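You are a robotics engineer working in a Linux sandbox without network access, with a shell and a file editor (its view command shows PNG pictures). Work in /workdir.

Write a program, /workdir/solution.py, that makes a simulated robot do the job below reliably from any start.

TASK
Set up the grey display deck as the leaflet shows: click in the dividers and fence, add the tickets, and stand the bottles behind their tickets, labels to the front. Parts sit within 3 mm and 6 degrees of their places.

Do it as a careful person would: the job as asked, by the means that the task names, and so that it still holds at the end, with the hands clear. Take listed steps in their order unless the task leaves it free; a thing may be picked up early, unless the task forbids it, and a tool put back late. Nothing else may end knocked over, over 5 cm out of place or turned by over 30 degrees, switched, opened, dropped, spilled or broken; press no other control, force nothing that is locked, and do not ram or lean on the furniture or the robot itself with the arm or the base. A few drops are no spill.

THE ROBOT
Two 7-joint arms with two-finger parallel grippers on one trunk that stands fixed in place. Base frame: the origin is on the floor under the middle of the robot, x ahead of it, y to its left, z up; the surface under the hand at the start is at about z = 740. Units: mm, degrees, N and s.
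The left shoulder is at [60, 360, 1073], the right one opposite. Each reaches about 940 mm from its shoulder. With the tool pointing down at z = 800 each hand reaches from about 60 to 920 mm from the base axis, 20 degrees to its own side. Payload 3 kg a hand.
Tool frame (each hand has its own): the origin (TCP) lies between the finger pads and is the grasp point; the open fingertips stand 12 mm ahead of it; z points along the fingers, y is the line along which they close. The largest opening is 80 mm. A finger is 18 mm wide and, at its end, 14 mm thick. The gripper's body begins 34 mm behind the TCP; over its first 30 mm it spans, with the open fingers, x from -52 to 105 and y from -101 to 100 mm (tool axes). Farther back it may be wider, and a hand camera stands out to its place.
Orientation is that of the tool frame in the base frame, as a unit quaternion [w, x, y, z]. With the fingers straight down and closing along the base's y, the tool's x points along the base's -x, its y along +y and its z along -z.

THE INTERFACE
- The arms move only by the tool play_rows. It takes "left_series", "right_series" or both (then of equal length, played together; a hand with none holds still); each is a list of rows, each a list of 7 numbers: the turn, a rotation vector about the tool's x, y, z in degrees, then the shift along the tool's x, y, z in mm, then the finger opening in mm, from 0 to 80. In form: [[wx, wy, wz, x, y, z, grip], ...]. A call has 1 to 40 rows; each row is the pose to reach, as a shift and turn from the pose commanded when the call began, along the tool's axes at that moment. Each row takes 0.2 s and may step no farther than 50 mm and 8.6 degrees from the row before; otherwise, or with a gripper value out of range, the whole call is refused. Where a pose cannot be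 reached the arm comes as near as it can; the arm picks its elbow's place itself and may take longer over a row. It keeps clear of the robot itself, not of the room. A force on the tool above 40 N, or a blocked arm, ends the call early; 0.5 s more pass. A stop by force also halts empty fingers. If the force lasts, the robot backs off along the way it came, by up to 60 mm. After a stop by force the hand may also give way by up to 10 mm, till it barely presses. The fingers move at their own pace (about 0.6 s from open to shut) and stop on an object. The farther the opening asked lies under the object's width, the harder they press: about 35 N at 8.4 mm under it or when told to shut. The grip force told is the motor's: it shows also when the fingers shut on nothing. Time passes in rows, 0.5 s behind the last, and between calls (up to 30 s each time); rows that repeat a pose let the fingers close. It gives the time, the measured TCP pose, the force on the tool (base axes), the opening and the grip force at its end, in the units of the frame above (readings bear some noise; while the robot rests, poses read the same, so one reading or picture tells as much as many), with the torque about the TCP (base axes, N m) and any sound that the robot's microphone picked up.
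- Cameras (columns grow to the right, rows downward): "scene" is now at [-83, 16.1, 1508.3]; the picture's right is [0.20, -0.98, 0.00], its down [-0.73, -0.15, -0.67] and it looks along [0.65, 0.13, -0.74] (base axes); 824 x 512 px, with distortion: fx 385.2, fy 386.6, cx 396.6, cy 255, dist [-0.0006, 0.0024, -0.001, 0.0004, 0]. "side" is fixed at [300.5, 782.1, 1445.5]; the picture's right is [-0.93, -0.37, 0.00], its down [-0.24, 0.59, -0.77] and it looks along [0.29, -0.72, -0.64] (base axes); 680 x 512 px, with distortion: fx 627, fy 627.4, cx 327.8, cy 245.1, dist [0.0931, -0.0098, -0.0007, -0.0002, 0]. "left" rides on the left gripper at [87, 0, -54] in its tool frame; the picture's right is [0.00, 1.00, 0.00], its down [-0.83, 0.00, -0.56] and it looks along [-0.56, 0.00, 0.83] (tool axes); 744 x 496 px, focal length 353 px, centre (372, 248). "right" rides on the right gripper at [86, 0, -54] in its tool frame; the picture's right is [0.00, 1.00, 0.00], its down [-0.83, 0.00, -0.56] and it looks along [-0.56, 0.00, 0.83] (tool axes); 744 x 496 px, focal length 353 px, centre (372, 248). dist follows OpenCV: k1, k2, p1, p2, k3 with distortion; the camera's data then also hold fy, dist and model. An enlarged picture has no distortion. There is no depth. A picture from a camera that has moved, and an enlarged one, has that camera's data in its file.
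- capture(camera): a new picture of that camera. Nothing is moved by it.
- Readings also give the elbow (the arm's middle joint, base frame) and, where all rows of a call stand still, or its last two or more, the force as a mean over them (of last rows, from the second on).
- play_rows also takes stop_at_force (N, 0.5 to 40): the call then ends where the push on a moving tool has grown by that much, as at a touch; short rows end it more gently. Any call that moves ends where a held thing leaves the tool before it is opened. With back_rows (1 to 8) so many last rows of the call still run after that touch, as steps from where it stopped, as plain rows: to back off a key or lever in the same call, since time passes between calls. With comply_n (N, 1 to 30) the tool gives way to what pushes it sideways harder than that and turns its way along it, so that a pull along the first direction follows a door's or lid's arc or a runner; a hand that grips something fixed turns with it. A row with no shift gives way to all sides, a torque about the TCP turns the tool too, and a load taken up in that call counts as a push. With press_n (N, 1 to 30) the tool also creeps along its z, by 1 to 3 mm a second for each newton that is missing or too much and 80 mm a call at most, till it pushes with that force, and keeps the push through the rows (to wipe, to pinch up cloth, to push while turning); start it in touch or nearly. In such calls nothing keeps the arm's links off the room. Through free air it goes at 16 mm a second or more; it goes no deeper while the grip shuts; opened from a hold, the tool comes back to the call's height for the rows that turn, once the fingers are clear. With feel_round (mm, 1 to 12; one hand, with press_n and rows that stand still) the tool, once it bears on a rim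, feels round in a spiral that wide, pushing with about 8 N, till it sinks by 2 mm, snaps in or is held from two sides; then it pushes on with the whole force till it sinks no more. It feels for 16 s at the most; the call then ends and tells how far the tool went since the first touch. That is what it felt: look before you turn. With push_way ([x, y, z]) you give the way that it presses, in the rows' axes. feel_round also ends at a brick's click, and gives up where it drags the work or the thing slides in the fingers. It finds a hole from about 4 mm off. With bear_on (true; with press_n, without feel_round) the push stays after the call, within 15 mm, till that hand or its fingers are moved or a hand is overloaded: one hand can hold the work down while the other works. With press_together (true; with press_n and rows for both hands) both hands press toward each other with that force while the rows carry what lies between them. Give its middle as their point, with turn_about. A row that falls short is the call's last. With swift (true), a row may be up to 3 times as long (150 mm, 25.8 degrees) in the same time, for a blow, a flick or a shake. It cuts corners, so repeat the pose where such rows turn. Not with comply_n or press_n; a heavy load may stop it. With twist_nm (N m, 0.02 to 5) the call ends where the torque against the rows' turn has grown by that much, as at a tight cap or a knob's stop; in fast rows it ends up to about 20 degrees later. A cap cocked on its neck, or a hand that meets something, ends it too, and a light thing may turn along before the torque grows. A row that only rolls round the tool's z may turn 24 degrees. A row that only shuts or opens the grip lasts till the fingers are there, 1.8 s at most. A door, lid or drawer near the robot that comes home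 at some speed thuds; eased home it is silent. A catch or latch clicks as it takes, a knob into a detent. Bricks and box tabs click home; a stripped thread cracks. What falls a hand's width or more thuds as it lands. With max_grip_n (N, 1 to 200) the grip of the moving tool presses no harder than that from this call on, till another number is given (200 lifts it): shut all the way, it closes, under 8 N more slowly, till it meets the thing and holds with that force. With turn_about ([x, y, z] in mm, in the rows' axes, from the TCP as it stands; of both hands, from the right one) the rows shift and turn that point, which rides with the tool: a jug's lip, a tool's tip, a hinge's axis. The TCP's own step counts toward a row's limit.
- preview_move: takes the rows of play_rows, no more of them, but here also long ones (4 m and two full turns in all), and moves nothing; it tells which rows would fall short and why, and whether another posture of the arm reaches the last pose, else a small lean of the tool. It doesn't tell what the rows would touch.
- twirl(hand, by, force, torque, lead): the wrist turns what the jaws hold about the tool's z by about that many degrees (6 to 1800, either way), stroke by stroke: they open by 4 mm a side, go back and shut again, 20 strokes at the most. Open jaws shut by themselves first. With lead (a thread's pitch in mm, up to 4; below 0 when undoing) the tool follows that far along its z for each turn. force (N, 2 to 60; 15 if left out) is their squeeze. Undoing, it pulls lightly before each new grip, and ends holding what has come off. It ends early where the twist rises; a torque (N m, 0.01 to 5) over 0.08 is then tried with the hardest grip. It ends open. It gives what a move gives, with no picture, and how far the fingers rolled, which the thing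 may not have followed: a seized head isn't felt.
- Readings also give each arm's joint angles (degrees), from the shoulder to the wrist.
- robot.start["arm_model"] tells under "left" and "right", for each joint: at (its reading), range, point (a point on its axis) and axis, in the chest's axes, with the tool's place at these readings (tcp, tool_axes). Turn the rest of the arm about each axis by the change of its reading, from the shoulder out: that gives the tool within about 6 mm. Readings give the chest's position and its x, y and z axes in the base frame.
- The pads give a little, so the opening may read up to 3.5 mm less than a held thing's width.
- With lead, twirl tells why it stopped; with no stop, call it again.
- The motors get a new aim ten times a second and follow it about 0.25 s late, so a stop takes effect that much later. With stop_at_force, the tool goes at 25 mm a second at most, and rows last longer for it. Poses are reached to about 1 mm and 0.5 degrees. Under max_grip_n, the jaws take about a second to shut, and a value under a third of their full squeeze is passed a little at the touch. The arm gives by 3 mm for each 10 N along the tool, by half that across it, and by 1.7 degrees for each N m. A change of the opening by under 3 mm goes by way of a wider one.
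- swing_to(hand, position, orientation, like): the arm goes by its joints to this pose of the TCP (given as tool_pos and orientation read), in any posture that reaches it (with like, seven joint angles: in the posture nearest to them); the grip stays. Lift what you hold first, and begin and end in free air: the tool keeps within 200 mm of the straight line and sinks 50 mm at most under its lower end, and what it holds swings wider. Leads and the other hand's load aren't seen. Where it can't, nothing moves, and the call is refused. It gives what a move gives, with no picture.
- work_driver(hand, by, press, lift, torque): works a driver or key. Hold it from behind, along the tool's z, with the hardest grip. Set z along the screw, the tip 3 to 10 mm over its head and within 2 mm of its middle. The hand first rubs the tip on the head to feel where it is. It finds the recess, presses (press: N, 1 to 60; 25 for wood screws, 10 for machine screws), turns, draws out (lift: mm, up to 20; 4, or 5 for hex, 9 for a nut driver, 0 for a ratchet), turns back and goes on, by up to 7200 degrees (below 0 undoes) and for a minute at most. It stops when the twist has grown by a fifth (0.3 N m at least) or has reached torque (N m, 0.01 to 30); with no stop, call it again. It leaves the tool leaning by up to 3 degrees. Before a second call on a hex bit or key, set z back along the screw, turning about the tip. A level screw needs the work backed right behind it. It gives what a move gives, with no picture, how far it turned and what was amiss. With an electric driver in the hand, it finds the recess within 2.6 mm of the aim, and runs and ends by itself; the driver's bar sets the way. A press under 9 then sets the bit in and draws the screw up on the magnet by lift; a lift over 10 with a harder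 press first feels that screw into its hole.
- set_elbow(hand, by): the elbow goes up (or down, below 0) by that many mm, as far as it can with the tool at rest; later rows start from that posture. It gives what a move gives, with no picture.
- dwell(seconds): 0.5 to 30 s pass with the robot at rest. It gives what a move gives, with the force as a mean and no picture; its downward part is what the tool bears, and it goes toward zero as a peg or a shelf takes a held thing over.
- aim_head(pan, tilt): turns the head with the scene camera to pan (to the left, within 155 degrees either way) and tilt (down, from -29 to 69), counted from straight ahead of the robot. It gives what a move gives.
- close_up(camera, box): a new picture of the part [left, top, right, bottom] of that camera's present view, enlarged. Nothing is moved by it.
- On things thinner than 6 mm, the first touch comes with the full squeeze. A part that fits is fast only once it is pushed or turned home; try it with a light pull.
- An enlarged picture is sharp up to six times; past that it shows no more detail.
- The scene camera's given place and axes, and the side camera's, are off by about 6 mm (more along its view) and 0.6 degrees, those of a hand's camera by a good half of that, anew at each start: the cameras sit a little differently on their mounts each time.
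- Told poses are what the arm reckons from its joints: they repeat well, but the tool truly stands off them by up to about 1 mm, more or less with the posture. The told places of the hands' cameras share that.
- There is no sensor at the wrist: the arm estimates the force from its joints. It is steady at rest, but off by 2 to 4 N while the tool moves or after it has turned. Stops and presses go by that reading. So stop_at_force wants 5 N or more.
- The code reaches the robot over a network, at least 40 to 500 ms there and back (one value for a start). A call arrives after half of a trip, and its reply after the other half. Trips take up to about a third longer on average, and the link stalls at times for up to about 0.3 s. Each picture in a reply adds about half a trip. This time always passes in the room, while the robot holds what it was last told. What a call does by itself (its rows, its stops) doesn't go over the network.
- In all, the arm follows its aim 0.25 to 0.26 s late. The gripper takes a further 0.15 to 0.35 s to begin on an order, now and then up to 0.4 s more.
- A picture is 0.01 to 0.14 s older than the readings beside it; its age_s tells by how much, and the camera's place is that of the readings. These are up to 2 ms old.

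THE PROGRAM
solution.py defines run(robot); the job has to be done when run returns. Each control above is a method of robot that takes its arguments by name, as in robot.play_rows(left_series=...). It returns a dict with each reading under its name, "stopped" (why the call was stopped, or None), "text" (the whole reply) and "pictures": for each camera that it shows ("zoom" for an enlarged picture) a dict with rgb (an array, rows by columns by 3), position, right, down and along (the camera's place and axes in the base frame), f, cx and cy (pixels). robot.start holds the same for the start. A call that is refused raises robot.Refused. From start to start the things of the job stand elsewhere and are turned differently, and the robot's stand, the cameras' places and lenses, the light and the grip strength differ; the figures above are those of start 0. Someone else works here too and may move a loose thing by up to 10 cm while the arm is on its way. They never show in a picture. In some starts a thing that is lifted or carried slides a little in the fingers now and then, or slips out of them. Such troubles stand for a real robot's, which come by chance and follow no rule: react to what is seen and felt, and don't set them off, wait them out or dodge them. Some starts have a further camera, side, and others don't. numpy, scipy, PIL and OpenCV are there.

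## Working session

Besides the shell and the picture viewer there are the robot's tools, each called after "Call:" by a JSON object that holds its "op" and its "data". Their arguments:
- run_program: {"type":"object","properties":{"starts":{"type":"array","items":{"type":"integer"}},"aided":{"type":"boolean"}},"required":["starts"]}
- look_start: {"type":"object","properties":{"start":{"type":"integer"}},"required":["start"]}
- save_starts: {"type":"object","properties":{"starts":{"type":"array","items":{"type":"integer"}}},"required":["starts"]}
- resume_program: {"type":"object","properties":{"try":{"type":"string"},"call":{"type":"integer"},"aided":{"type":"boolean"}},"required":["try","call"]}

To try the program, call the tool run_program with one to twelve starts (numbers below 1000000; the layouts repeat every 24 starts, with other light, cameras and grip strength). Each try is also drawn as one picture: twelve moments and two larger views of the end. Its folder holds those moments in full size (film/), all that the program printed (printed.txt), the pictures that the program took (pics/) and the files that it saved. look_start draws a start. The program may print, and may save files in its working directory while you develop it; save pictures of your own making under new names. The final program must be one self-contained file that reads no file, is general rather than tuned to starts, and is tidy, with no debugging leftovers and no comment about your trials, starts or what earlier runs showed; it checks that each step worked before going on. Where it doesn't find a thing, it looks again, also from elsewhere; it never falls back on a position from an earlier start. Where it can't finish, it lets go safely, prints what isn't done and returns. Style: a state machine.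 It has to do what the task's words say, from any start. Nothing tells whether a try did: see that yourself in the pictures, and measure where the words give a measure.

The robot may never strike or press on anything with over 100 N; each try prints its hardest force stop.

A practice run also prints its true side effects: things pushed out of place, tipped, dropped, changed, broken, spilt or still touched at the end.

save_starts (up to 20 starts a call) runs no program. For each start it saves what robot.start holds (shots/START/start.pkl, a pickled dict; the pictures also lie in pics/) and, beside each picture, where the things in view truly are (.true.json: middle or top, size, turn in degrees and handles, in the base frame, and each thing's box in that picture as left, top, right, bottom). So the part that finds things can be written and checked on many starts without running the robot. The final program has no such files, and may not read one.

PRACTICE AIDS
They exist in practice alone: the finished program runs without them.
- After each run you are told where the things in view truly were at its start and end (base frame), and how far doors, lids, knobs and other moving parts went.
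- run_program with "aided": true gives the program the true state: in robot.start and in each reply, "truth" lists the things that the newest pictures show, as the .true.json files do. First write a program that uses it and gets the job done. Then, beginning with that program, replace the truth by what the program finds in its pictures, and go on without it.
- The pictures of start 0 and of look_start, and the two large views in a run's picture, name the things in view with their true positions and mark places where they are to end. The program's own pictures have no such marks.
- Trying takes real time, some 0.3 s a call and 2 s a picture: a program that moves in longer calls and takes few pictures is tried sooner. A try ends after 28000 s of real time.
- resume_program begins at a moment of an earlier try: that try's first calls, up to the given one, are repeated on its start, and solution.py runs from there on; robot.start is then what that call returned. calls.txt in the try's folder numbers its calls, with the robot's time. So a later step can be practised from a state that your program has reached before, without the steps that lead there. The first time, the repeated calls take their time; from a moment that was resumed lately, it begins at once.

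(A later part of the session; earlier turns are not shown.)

```bash
cd /workdir && cat src/i_plan.py
```

```text
# ----------------------------------------------------------------------------
# Choosing hand, grasp and way
# ----------------------------------------------------------------------------

@dataclass(eq=False)
class Grasp:
    pose: Pose       # of the tool in the part's frame, once the pads have squared the part
    width: float     # of the part between the pads
    slack: float     # the fingers come and go this much wider
    cost: float
    onward: bool     # it can take a standing part into the deck, or stand a lying one up
    skew: float = 0.0        # the hand comes turned by this much about a plate's length
    by_touch: bool = False   # a fingertip has to rest on the part first

    @cached_property
    def entry(self):
        """The tool's pose as the fingers begin to close."""
        tips = self.pose.place(Z * HandShape.TIP * self.by_touch)
        R = turn(X * self.skew) @ self.pose.R
        return Pose(tips - R[:, 2] * HandShape.TIP * self.by_touch, R)

    @property
    def opening(self):
        return self.width + self.slack


def spaced(shape, margin):
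    """Places along a plate, from its middle to so near its ends."""
    end = shape.length / 2 - margin
    return [sign * x for x in [x for x in (0, 15, 30, 58) if x < end - 7] + [end] for sign in ((1, -1) if x else (1,))]


def face_grasps(shape):
    """A standing plate by its faces, at its top edge."""
    offsets = [x for x in spaced(shape, 0) if abs(x) < shape.length / 2 - 15]
    return [Grasp(pointing_down((x, 0, shape.height - depth), yaw, tilt), shape.THICKNESS, 14,
                  abs(x) / 20 + abs(tilt) / 12 + (8 - depth) / 8, True)
            for x, depth, yaw, tilt in itertools.product(offsets, (8, 3), (0, 180), (0, 10, -10, 20, -20))]


def wide_face_grasps(shape, tilts, skews):
    """The same with room for error, for a plate that leans or that the other hand holds."""
    return [Grasp(pointing_down((x, 0, shape.height - depth), yaw, tilt), shape.THICKNESS, 16 + abs(skew) / 3,
                  abs(x) / 40 + abs(tilt) / 20 + abs(skew) / 15 + (7 - depth) / 8, True, skew)
            for x, depth, yaw, tilt, skew in itertools.product(spaced(shape, 8), (7, 1), (0, 180), tilts, skews)]


def tight_grasps(shape):
    """For a standing plate with little room round it: narrow or slanting on its faces, or a short one by its ends."""
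    grasps = [Grasp(pointing_down((x, 0, shape.height - depth), yaw, tilt), shape.THICKNESS, 5 + abs(skew) / 3,
                    2 + abs(x) / 40 + abs(tilt) / 20 + abs(skew) / 10 + (6 - depth) / 6, True, skew)
              for x, depth, yaw, tilt, skew in
              itertools.product(spaced(shape, 2), (6, -2), (0, 180), (0, 20, -20), (0, 15, -15))]
    return grasps + [Grasp(pointing_down((0, 0, shape.height - depth), yaw, tilt), shape.length, 10,
                           2 + abs(tilt) / 20 + (6 - depth) / 6, False)
                     for depth, yaw, tilt in itertools.product((6, 0), (90, -90), (0, 20, -20)) if shape.length < 60]


def ridge_grasps(shape, pose):
    """A lying plate by the ridge that its foot makes."""
    side, grasps = np.sign(pose.R[2, 1]), []
    for x, end, skew, slack in itertools.product(spaced(shape, 4), (1, -1), (0, 4, 8), (12, 6, 2)):
        place = (x, side * (shape.THICKNESS / 2 + HandShape.TIP), shape.FOOT_HEIGHT / 2)
        axes = np.column_stack([end * X, side * end * Z, -side * Y])
        grasps.append(Grasp(Pose(place, axes), shape.FOOT_HEIGHT, slack, abs(x) / 80 + abs(skew - 4) / 16 + 6 / slack,
                            False, -side * skew, True))
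    return grasps


def cap_grasps():
    """From above; for the deck, the camera must be on the label's side."""
    return [Grasp(pointing_down((0, 0, 137), 180 + yaw, tilt), 2 * BOTTLE.CAP_RADIUS, 14,
                  min(abs(yaw), 60) / 30 + abs(tilt) / 10, abs(yaw) <= 40 and tilt >= 0)
            for yaw in range(-180, 180, 20) for tilt in (0, 8, 16, 24, -12, -24)]


def side_grasps(pose):
    """Across a lying bottle's body, or else its cap; to stand it up, the camera must be on the cap's side."""
    up, grasps = heading(pose.R[2]), []
    for (height, radius, cost), roll, pitch, end in itertools.product(
            ((68, BOTTLE.RADIUS, 0), (134, BOTTLE.CAP_RADIUS, 8)), (0, 8, -8, 15, -15, 20, -20), (0, 10, 20), (1, -1)):
        out = turn(Z * (up + roll)) @ turn(-Y * pitch)
        axes = out @ np.column_stack([end * Z, end * Y, -X])
        grasps.append(Grasp(Pose(Z * height + (3 + abs(roll) / 5) * out[:, 0], axes), 2 * radius, 10,
                            cost + abs(roll) / 8 + abs(pitch - 13) / 20, end > 0))
    return grasps


def standing_grasps(shape):
    return cap_grasps() if shape is BOTTLE else face_grasps(shape)


def lying_grasps(shape, pose):
    return side_grasps(pose) if shape is BOTTLE else ridge_grasps(shape, pose)


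def lying(shape, pose):
    """The way for a shape to lie on a level with the same side up as in this pose."""
    if shape is BOTTLE:
        return shape.rests[1] @ Pose(R=turn(-Z * heading(pose.R[2])))
    return shape.rests[1 if pose.R[2, 1] > 0 else 2]


def hands_apart(first, second):
    """How far two hands stay from each other in these grasps of one part."""
    between_tools = first.pose.inverse() @ second.pose
    return hand(first.opening).distance(between_tools.place(hand(second.opening).skin)).min()


@dataclass(eq=False)
class Move:
    """One hand takes a thing and brings it to the target, where it sets it down or the relay's hand takes over."""
    cost: float
    thing: Thing
    arm: Arm
    grasp: Grasp
    target: Pose = None
    relay: "Move" = None
    nudges: int = 0
    failures: int = 0


def cheapest(moves):
    return min((move for move in moves if move), key=lambda move: move.cost, default=None)


class Planner:
    """Finds the next move that brings one thing nearer to its goal."""
    DETOUR = 4.0     # the cost of setting a thing down on the way

    def __init__(self, world, arms, thing, goal):
        self.world, self.arms, self.thing, self.goal = world, arms, thing, goal
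        self.obstacles = world.obstacles(without=thing)
        grasps = [grasp for grasp in standing_grasps(thing.shape) if grasp.onward]
        self.lasts = self.holds(goal, grasps)
        self.blocked = not self.lasts or self.obstacles_at_goal()
        self.lasts = self.lasts or [Move(0, thing, arm, grasps[0]) for arm in arms]

    def obstacles_at_goal(self):
        others = [(thing.shape, thing.pose) for thing in self.world.loose if thing is not self.thing]
        return any(overlap(self.thing.shape, self.goal.shifted(Z * rise), others) for rise in (0, 10, 30))

    def tightness(self, arm, grasp, tool, posture):
        """The cost of how near the hand comes to other things at a grasp and on its way in."""
        shape = hand(grasp.opening)
        room = min(self.obstacles.room(shape, tool @ Pose(-Z * back)) for back in (0, 12, 30))
        room = min(room, self.obstacles.room(hand(grasp.width, body=False), tool))
        if room < (1.0 if grasp.by_touch else min(grasp.slack / 4, 2.5)) or self.obstacles.room_for_arm(arm.chain, posture) < 8:
            return np.inf
        body = tool.place(shape.skin[shape.skin[:, 2] < -34 + 1e-6])
        unknown = (body[:, 2] < self.world.table + 45) & (self.world.map.bare_around(body) == 0)
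        return 4 * np.exp(-room / 4) + 1.5 * unknown.any()

    def holds(self, pose, grasps):
        """The moves that can take the thing at this pose, cheapest first."""
        moves = []
        for arm in self.arms if grasps else ():
            tools = [pose @ grasp.entry for grasp in grasps]
            postures, strains = arm.chain.inverse(tools)
            strains = (strains + arm.chain.inverse([tool.shifted(Z * 70) for tool in tools], postures)[1]) / 2
            moves += [Move(grasp.cost + strain + self.tightness(arm, grasp, tool, posture), self.thing, arm, grasp)
                      for grasp, tool, posture, strain in zip(grasps, tools, postures, strains) if strain < np.inf]
        return sorted((move for move in moves if move.cost < np.inf), key=lambda move: move.cost)

    def best_few(self, moves, count):
        return [move for arm in self.arms for move in [m for m in moves if m.arm is arm][:count]]

    def spots(self):
        """A few free places on the table, each with its cost."""
        shape = self.thing.shape
        reach = np.ptp(shape.bounds, axis=0)[:2].max() / 2
        reach = 50 if shape is BOTTLE and self.thing.pose.lean > 45 else min(reach, 60)
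        grid = self.world.deck.place(lattice(np.arange(-260, 200, 15), np.arange(-400, 400, 15), [-DECK.HEIGHT]))
        bare = self.world.map.bare_around(grid)
        free = cKDTree(self.obstacles.points[:, :2]).query(grid[:, :2])[0]
        way = sum(np.linalg.norm(grid - end.p, axis=1) for end in (self.thing.pose, self.goal))
        costs = way / 400 + 2 * np.exp((reach - np.minimum(bare, free)) / 50)
        costs[(bare < reach + 20) | (free < reach + 25) | (DECK.distance(self.world.deck.local(grid)) < 20)] = np.inf
        spots = []
        while len(spots) < 5 and costs.min() < np.inf:
            spots.append((costs.min(), grid[costs.argmin()]))
            costs[np.linalg.norm(grid - spots[-1][1], axis=1) < 70] = np.inf
        return spots

    def via(self, firsts, seconds=None, rest=Pose()):
        """The best of the first moves, to a spot on the table from which a second one can go on."""
        shape = self.thing.shape
        stages = [(cost, Pose.level(*spot, yaw) @ rest) for cost, spot in self.spots() for yaw in range(0, 360, 24)]
        stages = [(cost, stage) for cost, stage in stages if self.obstacles.distance(shape, stage) > 15
                  and self.world.map.bare_around(stage.place(shape.skin)).min() > 10]
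        firsts, seconds = self.best_few(firsts, 3), self.best_few(seconds or self.lasts, 3)
        if not (stages and firsts):
            return None
        reach = {move: move.arm.chain.inverse([stage @ move.grasp.pose for _, stage in stages])
                 for move in firsts + seconds}

        @cache
        def tightness(move, i):
            return self.tightness(move.arm, move.grasp, stages[i][1] @ move.grasp.pose, reach[move][0][i])
        options = [(cost + a.cost + b.cost + reach[a][1][i] + reach[b][1][i] + (a.arm is not b.arm), a, b, i)
                   for a in firsts for b in seconds for i, (cost, _) in enumerate(stages)]
        best = Move(np.inf, self.thing, None, None)
        for cost, a, b, i in sorted(options, key=lambda option: option[0]):
            if cost >= best.cost:
                break
            cost += tightness(a, i) + tightness(b, i)
            if cost < best.cost:
                best = Move(cost, self.thing, a.arm, a.grasp, stages[i][1])
        return best if best.arm else None

    def via_lying(self, firsts):
        """Lay the thing down where it is easy to take."""
        shape, pose = self.thing.shape, self.thing.pose
        grasps = [grasp for grasp in lying_grasps(shape, pose) if grasp.onward or shape is not BOTTLE]
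        easiest = min(grasps, key=lambda grasp: grasp.cost)
        return self.via(firsts, [Move(self.DETOUR, self.thing, arm, easiest) for arm in self.arms], lying(shape, pose))

    def meeting(self, first, second):
        """Where in the air one hand can best pass the plate to the other: the cost and the plate's pose."""
        shape, side = self.thing.shape, np.sign(first.grasp.pose.p[1])
        turns = [turn(Z * yaw) @ turn(X * side * roll) for yaw in range(0, 360, 30) for roll in (35, 50)]
        turns = [R for R in turns if R[1] @ (side * Y - Z) * first.arm.sign > 0.5]
        poses = [Pose((x, y, self.world.table + height) - middle(shape, Pose(R=R)), R) for R in turns
                 for x, y, height in lattice((440, 540), (-90, 0, 90), (140, 190))]
        tools = [[pose @ move.grasp.pose for pose in poses] for move in (first, second)]
        reach = [move.arm.chain.inverse(these) for move, these in zip((first, second), tools)]
        costs = reach[0][1] + reach[1][1] + [(pose.p[2] - self.world.table) / 60 for pose in poses]
        for i in np.argsort(costs)[:np.isfinite(costs).sum()]:
            arms = [move.arm.chain.balls(postures[i]) for move, (postures, _) in zip((first, second), reach)]
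            rooms = [min(self.obstacles.room(hand(move.grasp.opening), these[i]),
                         self.obstacles.room_for_arm(move.arm.chain, postures[i]))
                     for move, these, (postures, _) in zip((first, second), tools, reach)]
            if min(rooms) > 24 and np.linalg.norm(arms[0][:, None] - arms[1], axis=2).min() > 190:
                return costs[i], poses[i]
        return np.inf, None

    def by_relay(self, firsts):
        """The hand that lifts a lying plate cannot stand it up: the other one takes it over and does."""
        takes, pairs = wide_face_grasps(self.thing.shape, (0, -18, -35, 30), (0,)), []
        for first in self.best_few(firsts, 24):
            for take in takes:
                apart = hands_apart(first.grasp, take) if take.pose.p[2] < self.thing.shape.height - 4 else 0
                if apart > 8:
                    pairs.append((first.cost + take.cost + 4 * np.exp(-apart / 10), first, take))
        options, kinds = [], set()
        for cost, first, take in sorted(pairs, key=lambda pair: pair[0]):
            kind = (first.arm, first.grasp.pose.R[0, 0] > 0, take.pose.R[0, 0] > 0)
            if kind not in kinds and len(options) < 3:
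                kinds.add(kind)
                second = Move(0, self.thing, first.arm.other, take)
                extra, pose = self.meeting(first, second)
                second = pose and self.via([second])
                if second:
                    options.append(Move(cost + extra + second.cost, self.thing, first.arm, first.grasp, pose, second))
        return cheapest(options)

    def freedom(self, pose, rise=3.0):
        """How far the thing, a little raised, stays from the other bodies."""
        points = pose.place(self.thing.shape.skin) + Z * rise
        return min(shape.distance(at.local(points)).min() for shape, at in self.world.bodies(without=self.thing))

    def shifts(self):
        """Free level shifts of the thing, best first: short ones to where it rests with room for the fingers."""
        shape, pose = self.thing.shape, self.thing.pose
        if pose.lean < 5:
            rested, grasps = pose, standing_grasps(shape)
        else:
            long, rest = 2 if shape is BOTTLE else 0, lying(shape, pose)
            rested = Pose.level(0, 0, 0, heading(pose.R[:, long]) - heading(rest.R[:, long])) @ rest
            level = max(pose.place(shape.skin)[:, 2].min(), self.world.table)
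            rested = rested.shifted([*(pose.p - rested.p)[:2], level])
            grasps = lying_grasps(shape, rested)
        grasps = [grasp for grasp in grasps if grasp.cost < 1.3][::3]
        inside, options = self.world.deck.place((150, 0, 0)), []
        for angle in self.world.deck.yaw + np.arange(0, 360, 30):
            for shift in np.outer(np.arange(8, 81, 8), turn(Z * angle) @ X):
                if self.freedom(pose.shifted(shift)) < min(self.freedom(pose), 2) - 1.2:
                    break
                there = rested.shifted(shift)
                room = max(self.obstacles.room(hand(grasp.opening), there @ grasp.entry) for grasp in grasps)
                outward = np.linalg.norm(there.p - inside) - np.linalg.norm(rested.p - inside)
                gain = 6 + 1.5 * min(room, 6) if room > 1.5 and self.freedom(there) > 1 else outward / 8
                options.append((np.linalg.norm(shift) / 15 - gain - min(self.freedom(there), 20) / 8, shift))
        return sorted(options, key=lambda option: option[0])

    def shove(self):
        """For a thing that cannot be grasped: drag it under the shut fingertips."""
        shape, pose = self.thing.shape, self.thing.pose
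        if shape is BOTTLE:
            spots = [z * Z + BOTTLE.RADIUS * unit(pose.R[2] * (1, 1, 0)) for z in (25, 55, 85)]
        else:
            spots = [(x, np.sign(pose.R[2, 1]) * shape.THICKNESS / 2, 24) for x in spaced(shape, 12)]
        spots, skin = pose.place(spots), pose.place(shape.skin)
        for spot in spots:
            spot[2] = skin[np.linalg.norm((skin - spot)[:, :2], axis=1) < 12, 2].max(initial=spot[2])
        grasps = [Grasp(pose.inverse() @ pointing_down(spot + Z * HandShape.TIP, yaw), 0, 0,
                        np.linalg.norm((spot - middle(shape, pose))[:2]) / 30, False, by_touch=True)
                  for spot in spots for yaw in self.world.deck.yaw + np.arange(0, 360, 45)]
        moves, best = self.holds(pose.shifted(Z * 3), grasps)[:24], None
        for (cost, shift), move in itertools.product(self.shifts()[:30], moves):
            if best is None or cost + move.cost < best.cost:
                tools = [(pose @ move.grasp.pose).shifted(Z * 3 + share * shift) for share in (0.25, 0.5, 0.75, 1)]
                if min(self.obstacles.room(hand(0), tool) for tool in tools) > 2:
                    best = Move(cost + move.cost, self.thing, move.arm, move.grasp, pose.shifted(shift))
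        return best

    def next_move(self, straight=True):
        """The move to make now, straight to the goal only if that is allowed; None if there is no way."""
        shape, pose = self.thing.shape, self.thing.pose
        if shape is BOTTLE and pose.lean > 45:
            firsts = self.holds(pose, side_grasps(pose))
            return self.via([move for move in firsts if move.grasp.onward]) or self.via_lying(firsts)
        if shape is not BOTTLE and pose.lean > 1:
            skews = [-np.sign(pose.R[2, 1]) * skew for skew in (0, 14, 28, 42) if skew < pose.lean + 7]
            move = pose.lean < 75 and self.via(self.holds(pose, wide_face_grasps(shape, (0, 15, -15), skews)))
            if move or abs(pose.lean - 90) > 30:
                return move or None
            firsts = self.holds(pose, ridge_grasps(shape, pose))
            return self.by_relay(firsts) or self.via_lying(firsts)
        ends = {(move.arm, move.grasp): move.cost - move.grasp.cost for move in self.lasts if straight and not self.blocked}
        direct = cheapest(Move(m.cost + ends[m.arm, m.grasp], self.thing, m.arm, m.grasp, self.goal)
                          for m in self.holds(pose, list(dict.fromkeys(grasp for _, grasp in ends)))
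                          if (m.arm, m.grasp) in ends)
        if direct and direct.cost < self.DETOUR + 3:
            return direct
        staged = self.via(self.holds(pose, standing_grasps(shape)))
        if not (direct or staged or shape is BOTTLE):
            return self.via(self.holds(pose, tight_grasps(shape)))
        return direct if direct and (not staged or direct.cost < staged.cost + self.DETOUR - 2) else staged
```

```bash
cd /workdir; mkdir -p bak/05 && cp src/* bak/05/; tmp/lg 021_start20 140 190; tmp/lg 021_start21 236 470 | grep -v "hunt\|sight" | head -70
```

```text
140 330s  sight 0.96 [ 0.1  0.   0.1  0.   0.  -0. ] TRUE d[-0.2 -1.2  0.4] yaw -0 tilt 0/0.0
142 334s  gap 3.6 [-0.1 -1.  -0.1]
144 341s DROP fence [ 46.5 -10.9  90.6]
145 343s hover: the right arm was stopped: the held thing left the tool
157 370s   hunt fence 0.50 0.69 [694.5 -49.4 779.3] TRUE d[-0.5 -1.6  0.7] yaw -0 tilt 99/97.7
157 370s == the fence left cost 9.5 grasp [96. 14.  4.] 8.0 skew -4.0 tilt 21 to [533.9 -79.4 869.4] 30 relay
160 398s  sight 0.83 [ 0.5 -0.1 -0.1 -0.4  0.  -0.1] TRUE d[-0.4 -2.   0.5] yaw -0 tilt 99/97.3
162 400s  sight 0.84 [ 0.1  0.2 -0.  -0.   0.   0.1] TRUE d[-0.4 -2.1  0.3] yaw -0 tilt 99/97.3
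164 409s  touched False 11.8 [-0.1  0.6  0.5]
164 409s approach: the fingertips did not come to rest on the fence
178 438s   hunt fence 0.50 0.81 [695.1 -49.7 779.3] TRUE d[-0.1 -1.3  0.7] yaw 0 tilt 99/97.3
178 438s == the fence left cost 9.5 grasp [-96. -14.   4.] 8.0 skew 4.0 tilt 21 to [533.9 -79.4 869.4] -150 relay
181 460s  sight 0.87 [-0.2 -0.4 -0.1  0.5 -0.  -0.1] TRUE d[-0.  -1.3  0.1] yaw 0 tilt 99/96.9
183 463s  sight 0.86 [ 0.1  0.1  0.1 -0.   0.  -0. ] TRUE d[-0.1 -1.2  0.2] yaw 0 tilt 99/96.9
185 471s  touched False 11.2 [-0.3 -0.7 -0.7]
185 471s approach: the fingertips did not come to rest on the fence
237 508s   fits 0.82[-1.6  1.3 -0.1] 0.86[-1.9  1.6  0.1] 0.85[-2.4  1.6  1.3]
237 508s   kept 0.86 [-1.9 -0.   1.6  0.3  0.1  0.5] TRUE d[ 0.3 -0.4 -0.8] yaw -1 tilt 0/0.3
238 513s DROP pine ticket [13.8 70.4 38.5]
239 514s hover: the left arm was stopped: the held thing left the tool
250 533s == the pine ticket left cost -10.7 grasp [  0.2 -18.1  37.6] 0 skew 0.0 tilt 0 to [534.7 170.2 754.5] -90 
256 554s  touched True 2.5 [-0.1  1.8 -1.2]
257 560s  dragged [-63.3  -0.2   0. ] None [2.8 1.2 8. ]
266 578s == the pine ticket left cost -12.6 grasp [  1.6 -19.6   3.3] 0 skew 0.0 tilt 0 to [572.1 169.1 788.2] 91 
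272 598s  touched True 8.2 [-2.  -0.4  1.5]
273 603s  dragged [-58.1  -0.7   0. ] None [-0.7  0.1  1.2]
283 622s == the pine ticket left cost -12.3 grasp [  0.1 -20.    4.5] 0 skew 0.0 tilt 0 to [597.9 170.1 785.5] 90 
290 642s  touched False 12.5 [-0.6  0.2 -0.2]
290 642s approach: the fingertips did not come to rest on the pine ticket
301 663s == the pine ticket left cost -11.9 grasp [ -0.7 -20.5   5.2] 0 skew 0.0 tilt 0 to [574.8 170.4 783.5] 90 
307 683s  touched True 5.1 [-0.4  0.3 -0.2]
308 689s  dragged [-58.4   0.1   0. ] None [5.6 2.8 5.7]
317 707s == the pine ticket left cost -12.5 grasp [  1.3 -21.4   6.9] 0 skew 0.0 tilt 0 to [599.5 169.3 785.1] 91 
324 730s  touched True 8.6 [-0.1  1.4  0.9]
325 734s  dragged [-27.   -0.5   0. ] None [3.7 1.5 1.2]
334 754s == the pine ticket left cost -11.8 grasp [  0.1 -20.6   5.7] 0 skew 0.0 tilt 0 to [575.3 169.9 783.1] 90 
340 774s  touched True 6.7 [-0.9 -1.5  0.6]
341 779s  dragged [-52.   -0.2   0. ] None [ 4.3 -2.1  4.7]
352 800s == the pine ticket right cost 15.4 grasp [-21. -14.   4.] 8.0 skew 4.0 tilt 20 to [545.4 -99.4 864.3] 30 relay
358 822s  touched True 0.7 [-1.9  0.1  0.8]
359 826s  gap 3.8 [-0.9 -4.4 -4.6]
359 826s take: the fingers did not close on the pine ticket
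372 852s == the pine ticket left cost -11.2 grasp [  3.6 -22.4  -2.9] 0 skew 0.0 tilt 0 to [563.5 133.1 783.3] 92 
379 874s  touched False 12.2 [-0.5 -0.7 -0.1]
379 874s approach: the fingertips did not come to rest on the pine ticket
390 896s == the pine ticket left cost 15.5 grasp [-21. -14.   4.] 8.0 skew 4.0 tilt 18 to [449.4  95.4 864.3] 120 relay
397 916s  touched True 0.6 [-1.5  0.9  1.7]
398 921s  gap 9.3 [-0.1  2.  -4.6]
399 922s take: the pine ticket slipped out of the fingers
410 941s == the pine ticket left cost -10.1 grasp [ -0.1 -18.3  36.5] 0 skew 0.0 tilt 0 to [534.7 170.  753.9] -90 
417 961s  touched False 11.4 [ 0.3 -0.6 -0.4]
417 961s approach: the fingertips did not come to rest on the pine ticket
429 982s == the pine ticket right cost 11.9 grasp [  0. -14.   4.] 8.0 skew 4.0 tilt 4 to [416.8 142.  746.9] -168 
434 997s  touched True -23.3 [0.4 1.2 1.5]
434 997s approach: the fingertips did not come to rest on the pine ticket
446 1022s choose: there is no way to take the pine ticket
455 1046s choose: there is no way to take the pine ticket
464 1070s == the pine ticket left cost -9.2 grasp [  0.6 -13.2  19.8] 0 skew 0.0 tilt 0 to [576.6 169.7 769.6] 89 
469 1085s approach: the pine ticket is not where it was
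470 1090s END real 985 s cpu 252 s
```

View /workdir/runs/021_start20/film.png

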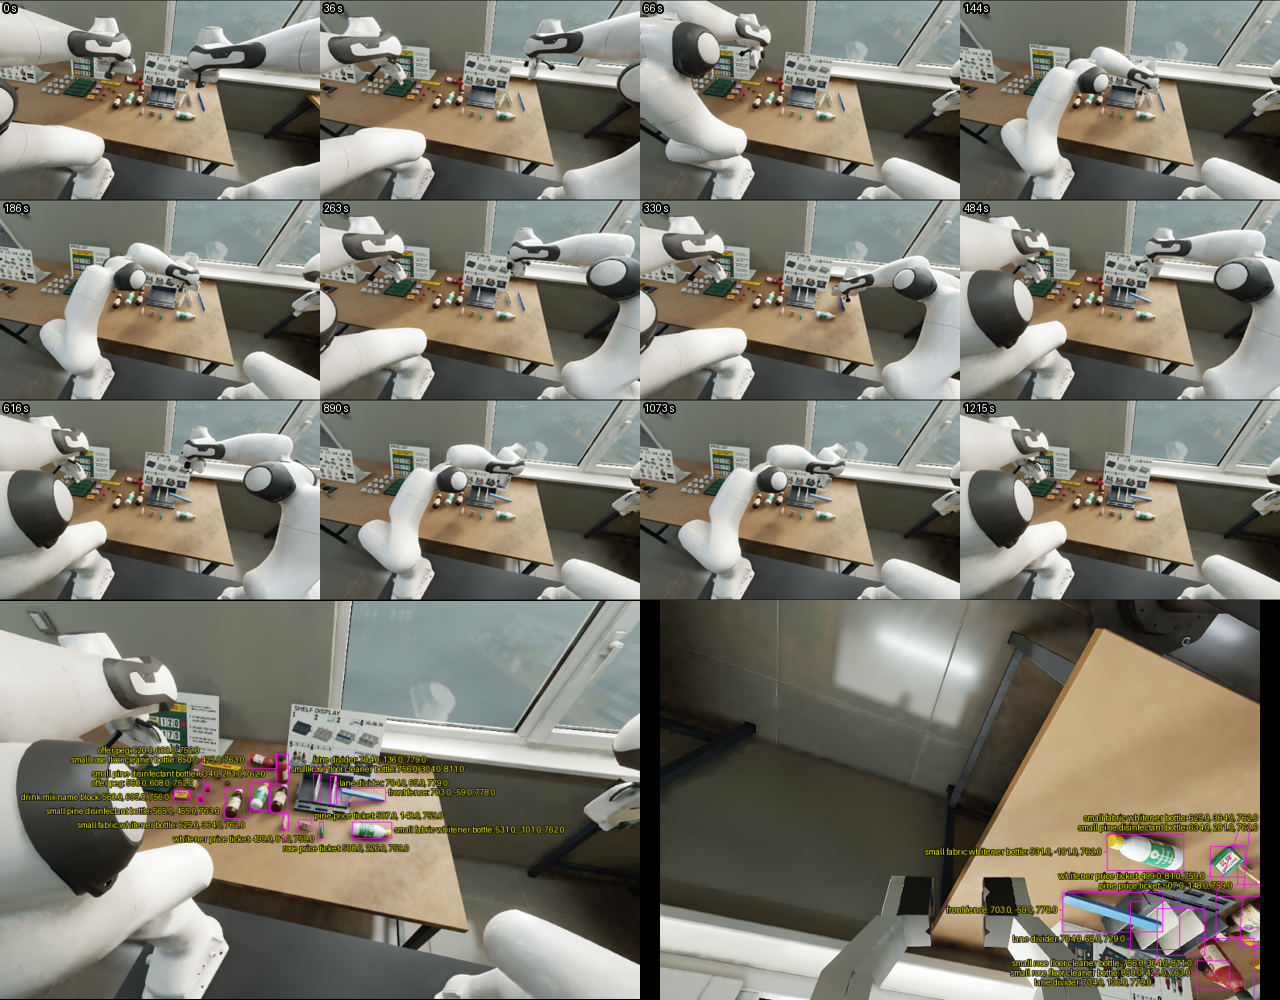

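```bash
cd /workdir && cat src/e_arm.py src/dd_world.py
```

```text
# ----------------------------------------------------------------------------
# Cameras and arms
# ----------------------------------------------------------------------------

DOWN = np.diag([-1.0, 1.0, -1.0])     # fingers straight down, camera on the robot's side


def pointing_down(position, yaw=0.0, tilt=0.0):
    """A tool pose; a positive tilt swings the fingers away from the camera's side."""
    return Pose(position, turn(Z * yaw) @ turn(-Y * tilt) @ DOWN)


def between(a, b, share):
    return Pose(a.p + share * (b.p - a.p), a.R @ turn(share * turn_vector(a.R.T @ b.R)))


def steps_between(a, b, step_mm, step_deg):
    return max(np.linalg.norm(b.p - a.p) / step_mm, np.linalg.norm(turn_vector(a.R.T @ b.R)) / step_deg, 1e-6)


def paced(path, step_mm, step_deg):
    """Poses along a path of waypoints, starting and ending gently, no farther apart than the steps."""
    marks = np.cumsum([0] + [steps_between(a, b, step_mm, step_deg) for a, b in zip(path, path[1:])])
    count, speeds = 0, np.zeros(0)
    while speeds.sum() < marks[-1]:
        count += 1
        speeds = np.minimum(0.34 * np.minimum(np.arange(count, 0, -1), np.arange(1, count + 1)), 1)
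    poses = []
    for s in np.cumsum(speeds) * marks[-1] / speeds.sum():
        i = min(np.searchsorted(marks, s), len(path) - 1)
        poses.append(between(path[i - 1], path[i], (s - marks[i - 1]) / (marks[i] - marks[i - 1])))
    return poses


class Link:
    """The robot, with its newest readings."""

    def __init__(self, robot):
        self.robot, self.readings, self.clicked = robot, dict(robot.start), False

    def __call__(self, control, **arguments):
        reply = getattr(self.robot, control)(**arguments)
        self.readings.update(reply)
        self.clicked |= any(line.startswith("heard") and ("snap" in line or "click" in line)
                            for line in reply["text"].splitlines())
        return reply


class Camera:
    def __init__(self, link, name, picture):
        self.link, self.name, self.mount = link, name, Mount()
        self.lens = View(picture, self.mount)

    def look(self, points=None, eye=None, blockers=()):
        """A new picture, enlarged to just show these points if any are given."""
        if points is None:
            self.lens = View(self.link("capture", camera=self.name)["pictures"][self.name], self.mount, blockers)
            return self.lens
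        size = self.lens.size
        uv = np.clip(self.lens.project(points, eye), 0, size)
        half = np.clip((np.ptp(uv, axis=0) / size).max(), 1 / 5.5, 0.98) * size / 2
        centre = np.clip((uv.min(0) + uv.max(0)) / 2, half, size - half)
        box = [int(round(v)) for v in (*(centre - half), *(centre + half))]
        return View(self.link("close_up", camera=self.name, box=box)["pictures"]["zoom"], self.mount, blockers)


class Arm:
    def __init__(self, link, world, side):
        self.link, self.world, self.side = link, world, side
        self.sign = 1 if side == "left" else -1
        start = link.readings
        chest = Pose(start["chest position"], np.transpose(start["chest axes"]))
        self.chain = Chain(start["arm_model"][side], chest)
        self.camera = Camera(link, side, start["pictures"][side])
        self.bracket = self.pose.inverse() @ self.camera.lens.told     # the camera's told place on the tool
        self.opening, self.other = 80.0, None
        self.idle_push = 0.0                  # what the force read along the fingers just before the last touch
        self.held, self.hold = None, None     # the thing in the fingers, and its pose in the tool frame

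    def reading(self, name):
        return np.array(self.link.readings[f"{self.side}_{name}"], float)

    @property
    def pose(self):
        w, *xyz = self.reading("orientation")
        return Pose(self.reading("tool_pos"), Rotation.from_quat([*xyz, w]).as_matrix())

    @property
    def joints(self):
        return self.reading("joint angles")

    @property
    def gap(self):
        return float(self.reading("finger_gap"))

    def look(self, points=None):
        eye = self.pose @ self.bracket @ self.camera.mount.error
        return self.camera.look(points, eye, [(hand(self.gap, body=False), self.pose)])

    def play(self, steps, **options):
        """Play poses given relative to the tool as it stands."""
        rows = [[*map(float, turn_vector(s.R)), *map(float, s.p), self.opening] for s in steps]
        return self.link("play_rows", **{f"{self.side}_series": rows}, **options)

    def move(self, *legs, step_mm=45.0, step_deg=8.0, **options):
        """Go along legs, each a pose or a list of waypoints; gives the reply of the last call."""
        poses = [self.pose]
        for leg in legs:
            poses += paced([poses[-1], *(leg if isinstance(leg, list) else [leg])], step_mm, step_deg)
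        for i in range(0, len(poses) - 1, 40):
            rows = poses[i + 1:i + 41]
            reply = self.play([poses[i].inverse() @ pose for pose in rows], **options)
            if reply["stopped"] or not self.at(rows[-1], 12, 4):
                break
        return reply

    def creep(self, goal, force, step_mm=4.5):
        """Go slowly to the goal, or till the tool meets this force; tells whether it met it."""
        start = self.pose
        count = int(np.ceil(steps_between(start, goal, step_mm, 2.0)))
        rows = [start.inverse() @ between(start, goal, (i + 1) / count) for i in range(count)]
        return bool(self.play(rows, stop_at_force=force)["stopped"])

    def press(self, force, rows, way=-Z, **options):
        """Push with this force for so many rows, straight down unless told another way."""
        return self.play([Pose()] * rows, press_n=force, push_way=(way @ self.pose.R).tolist(), **options)

    def touch(self, limit):
        """Feel forward along the fingers, for so many mm at most; tells whether they met something."""
        self.idle_push = -self.reading("force") @ self.pose.R[:, 2]
        return self.creep(self.pose @ Pose(Z * limit), 6, 0.8)

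    def grip(self, opening, **options):
        self.opening = float(opening)
        return self.play([Pose()], **options)

    def swing(self, pose, like):
        x, y, z, w = Rotation.from_matrix(pose.R).as_quat().tolist()
        return self.link("swing_to", hand=self.side, position=pose.p.tolist(), orientation=[w, x, y, z],
                         like=like.tolist())

    def at(self, pose, mm=3.0, degrees=2.0):
        return steps_between(self.pose, pose, mm, degrees) < 1

    def obstacles(self):
        return self.world.obstacles(without=self.held, more=[(hand(self.other.gap), self.other.pose)])

    def room(self, obstacles, pose, posture):
        """How far hand, load and forearm stay from everything in this pose."""
        bodies = [(hand(max(self.gap, self.opening)), pose)]
        bodies += [(self.held.shape, pose @ self.hold)] if self.held else []
        return min([obstacles.room(*body) for body in bodies] + [obstacles.room_for_arm(self.chain, posture)])

    def ladder(self, obstacles, pose, posture, levels):
        """Clear poses and postures over a pose, one for each level, drawn in where reach runs out."""
        pulls, inward = np.arange(0, 240, 12), self.chain.inward(pose.p)
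        least = min(self.room(obstacles, pose, posture) - 1.5, 10)
        rungs = [(pose, posture)] * int((levels <= pose.p[2]).sum())
        poses = [Pose((*pose.p[:2], level), pose.R).shifted(pull * inward)
                 for level in levels[len(rungs):] for pull in pulls]
        if poses:
            postures, strains = self.chain.inverse(poses, posture)
            costs = strains.reshape(-1, len(pulls)) + pulls / 12
            for row, cost in enumerate(costs):
                i = row * len(pulls) + cost.argmin()
                if not np.isfinite(cost.min()) or self.room(obstacles, poses[i], postures[i]) < least:
                    break
                rungs.append((poses[i], postures[i]))
        return rungs

    def route(self, goal, posture):
        """Legs that lead up, across by the joints and down to the goal, as low as clears everything,
        and the postures at both ends of the way across."""
        start, obstacles = self.pose, self.obstacles()
        levels = min(start.p[2], goal.p[2]) + np.arange(0, 480, 20)
        up, down = self.ladder(obstacles, start, self.joints, levels), self.ladder(obstacles, goal, posture, levels)
        for i in range(len(levels)):
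            rise, fall = up[:i + 1], down[:i + 1]
            (a, qa), (b, qb) = rise[-1], fall[-1]
            shares = np.linspace(0, 1, 3 + int(max(np.abs(qb - qa).max() / 5, np.linalg.norm(b.p - a.p) / 20)))
            postures = qa + shares[:, None] * (qb - qa)
            way = [Pose(p, R) for p, R in zip(*self.chain.forward(postures)[:2])]
            way = [between(pose @ way[0].inverse() @ a, pose @ way[-1].inverse() @ b, s)
                   for pose, s in zip(way, shares)]
            if all(self.room(obstacles, pose, q) > 20 for pose, q in zip(way, postures)):
                return [pose for pose, _ in rise], way, [pose for pose, _ in fall[::-1]], (qa, qb)
        raise Trouble(f"there is no clear way for the {self.side} hand")

    def go(self, *legs):
        """Move along legs through free air; tells whether the hand got to their end."""
        if not all(self.at(pose, 0.1, 0.1) for leg in legs for pose in leg):
            self.check(self.move(*legs, step_mm=38.0 if self.held else 48.0))
        return self.at(legs[-1][-1], 12, 4)

    def check(self, reply):
        if reply["stopped"]:
            raise Trouble(f"the {self.side} arm was stopped: {reply['stopped']}")

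    def travel(self, goal):
        """Go to the goal through free air: by rows, or by the joints where the elbow or wrist has to come round."""
        (posture,), (strain,) = self.chain.inverse([goal])
        if not np.isfinite(strain):
            raise Trouble(f"the {self.side} hand cannot reach there")
        for attempt in range(3):
            rise, way, fall, (first, last) = self.route(goal, posture)
            by_joints = attempt or np.abs(last - first)[[2, 4]].max() > 25
            if not by_joints:
                self.go(rise, way, fall)
            elif self.go(rise):
                try:
                    self.check(self.swing(way[-1], last))
                    self.go(fall)
                except self.link.robot.Refused:
                    self.go(way, fall)
            if self.at(goal, 12, 4):
                if not self.at(goal, 2.0, 0.7):
                    self.go([goal])
                return
            note("SHORT", self.side, goal.six(), self.pose.six(), posture, self.joints)
        raise Trouble(f"the {self.side} hand did not get there")

    def withdraw(self, opening):
        """Open the fingers, and draw them back."""
        self.held = None
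        self.grip(max(self.gap, opening))
        self.move(self.pose @ Pose(-Z * 45), step_mm=25)

    @property
    def parking(self):
        """Out to its own side, where it hides nothing from the head."""
        return pointing_down((370, 540 * self.sign, self.world.table + 370), -20 * self.sign)

    @property
    def parked(self):
        return self.at(self.parking, 10, 5)

    def park(self):
        if not self.parked:
            self.travel(self.parking)

    def easiest(self, options, room=22):
        """Of (cost, pose) options, the reachable and clear one that costs and strains least."""
        postures, strains = self.chain.inverse([pose for _, pose in options])
        obstacles, costs = self.obstacles(), strains + [cost for cost, _ in options]
        for i in np.argsort(costs)[:np.isfinite(costs).sum()]:
            if self.room(obstacles, options[i][1], postures[i]) > room:
                return options[i][1]
        return None

    def look_from(self, target, distance, yaws, points=None):
        """Go where the camera has the target before it and take a picture; None if there is no such place."""
        pose = self.vantage(target, distance, yaws)
        if pose is not None:
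            self.travel(pose)
            return self.look(points)

    def vantage(self, target, distance, yaws, above_axis=13.0):
        """An easy pose from which the camera has the target a little above the middle of its picture."""
        sight, options = self.bracket.R @ turn(X * above_axis) @ Z, []
        for (rank, yaw), tilt, pull in itertools.product(enumerate(yaws), (0, 10, -10, 20, -20, 30), (0, 40, 80)):
            R = pointing_down(target, yaw, tilt).R
            place = target + pull * self.chain.inward(target) - R @ (distance * sight + self.bracket.p)
            options.append((0.3 * rank + abs(tilt) / 15 + pull / 30, Pose(place, R)))
        return self.easiest(options)


# ----------------------------------------------------------------------------
# The parts, and what is known about the table
# ----------------------------------------------------------------------------

class Trouble(Exception):
    """A step did not work out."""


@dataclass(eq=False)
class Kind:
    name: str
    shape: object
    paints: list     # pairs of a material and points inside the shape that it covers


def plate_kind(name, shape, material):
    a = shape.length / 2 - 6
    return Kind(name, shape, [(material, lattice(np.linspace(-a, a, 9), [0], (4, shape.height - 2)))])


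def bottle_kind(name, body, label, cap):
    def rings(radius, *heights):
        return np.array([radius * way + Z * z for z in heights for way in (X, Y, -X, -Y)])
    return Kind(name, BOTTLE, [(body, rings(18, 10, 96)), (label, rings(12, 50)), (cap, rings(8, 135))])


DIVIDER_KIND = plate_kind("divider", DIVIDER, "white")
FENCE_KIND = plate_kind("fence", FENCE, "blue")
TICKET_KINDS = {product: plate_kind(f"{product} ticket", TICKET, material) for product, material in
                (("pine", "khaki"), ("whitener", "green"), ("rose", "pink"))}
BOTTLE_KINDS = {"pine": bottle_kind("pine bottle", "brown", "cream", "white"),
                "whitener": bottle_kind("whitener bottle", "white", "green", "yellow"),
                "rose": bottle_kind("rose bottle", "red", "white", "black")}


@dataclass(eq=False)
class Thing:
    kind: Kind
    pose: Pose
    sure: float = 1.0     # of which way it faces

    @property
    def shape(self):
        return self.kind.shape


class World:
    def __init__(self, table):
        self.table, self.deck, self.leaflet, self.map = table, None, None, None
        self.loose, self.placed = [], []

    def bodies(self, without=None):
        """Each known obstacle as (shape, pose)."""
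        fixed = [(shape, pose) for shape, pose in ((DECK, self.deck), (LEAFLET, self.leaflet)) if pose]
        return fixed + [(t.shape, t.pose) for t in self.loose + self.placed if t is not without]

    def on_deck(self, pose):
        return DECK.distance(self.deck.local(pose.p)) < 1

    def off_deck(self, thing):
        return DECK.distance(self.deck.local(thing.pose.place(thing.shape.skin))).min()

    def obstacles(self, without=None, more=()):
        return Obstacles(self.table, self.deck, [*self.bodies(without), *more])

    def at_rest(self, shape, pose):
        """The pose made exact if the shape nearly stands or lies on the table, the deck's floor or in a slot."""
        centre = middle(shape, pose)
        if shape is BOTTLE and pose.lean > 45:
            pose = pose @ Pose(R=turn(Z * heading(pose.R[2])))
        for rest, level in itertools.product(shape.rests, self.deck.p[2] - (DECK.HEIGHT, 0, PlateShape.FOOT_HEIGHT)):
            up, height = pose.R @ rest.R[2], level + middle(shape, rest)[2]
            if angle_between(up, Z) < 6 and abs(height - centre[2]) < 3.5:
                R = turn(unit(np.cross(up, Z)) * angle_between(up, Z)) @ pose.R
                return Pose((*centre[:2], height) - middle(shape, Pose(R=R)), R)
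        return pose


class Obstacles:
    def __init__(self, table, deck, bodies):
        self.table, self.deck = table, deck
        self.points = np.vstack([np.zeros((0, 3))] + [pose.place(shape.skin) for shape, pose in bodies])

    def distance(self, shape, pose):
        """From a shape to the nearest obstacle, up to 40 mm."""
        low, high = shape.bounds
        local = pose.local(self.points)
        return shape.distance(local[((local > low - 40) & (local < high + 40)).all(1)]).min(initial=40.0)

    def height(self, shape, pose):
        """Of a shape over the table or the deck."""
        points = pose.place(shape.skin)
        heights = points[:, 2] - self.table
        low = points[heights < DECK.HEIGHT + 40]
        return DECK.distance(self.deck.local(low)).min(initial=heights.min()) if self.deck else heights.min()

    def room(self, shape, pose):
        return min(self.distance(shape, pose), self.height(shape, pose))

    def room_for_arm(self, chain, q):
        balls = chain.balls(q)
        nearest = np.linalg.norm(self.points[:, None] - balls, axis=2).min(initial=500)
        return min(nearest, balls[:, 2].min() - self.table) - 68
```

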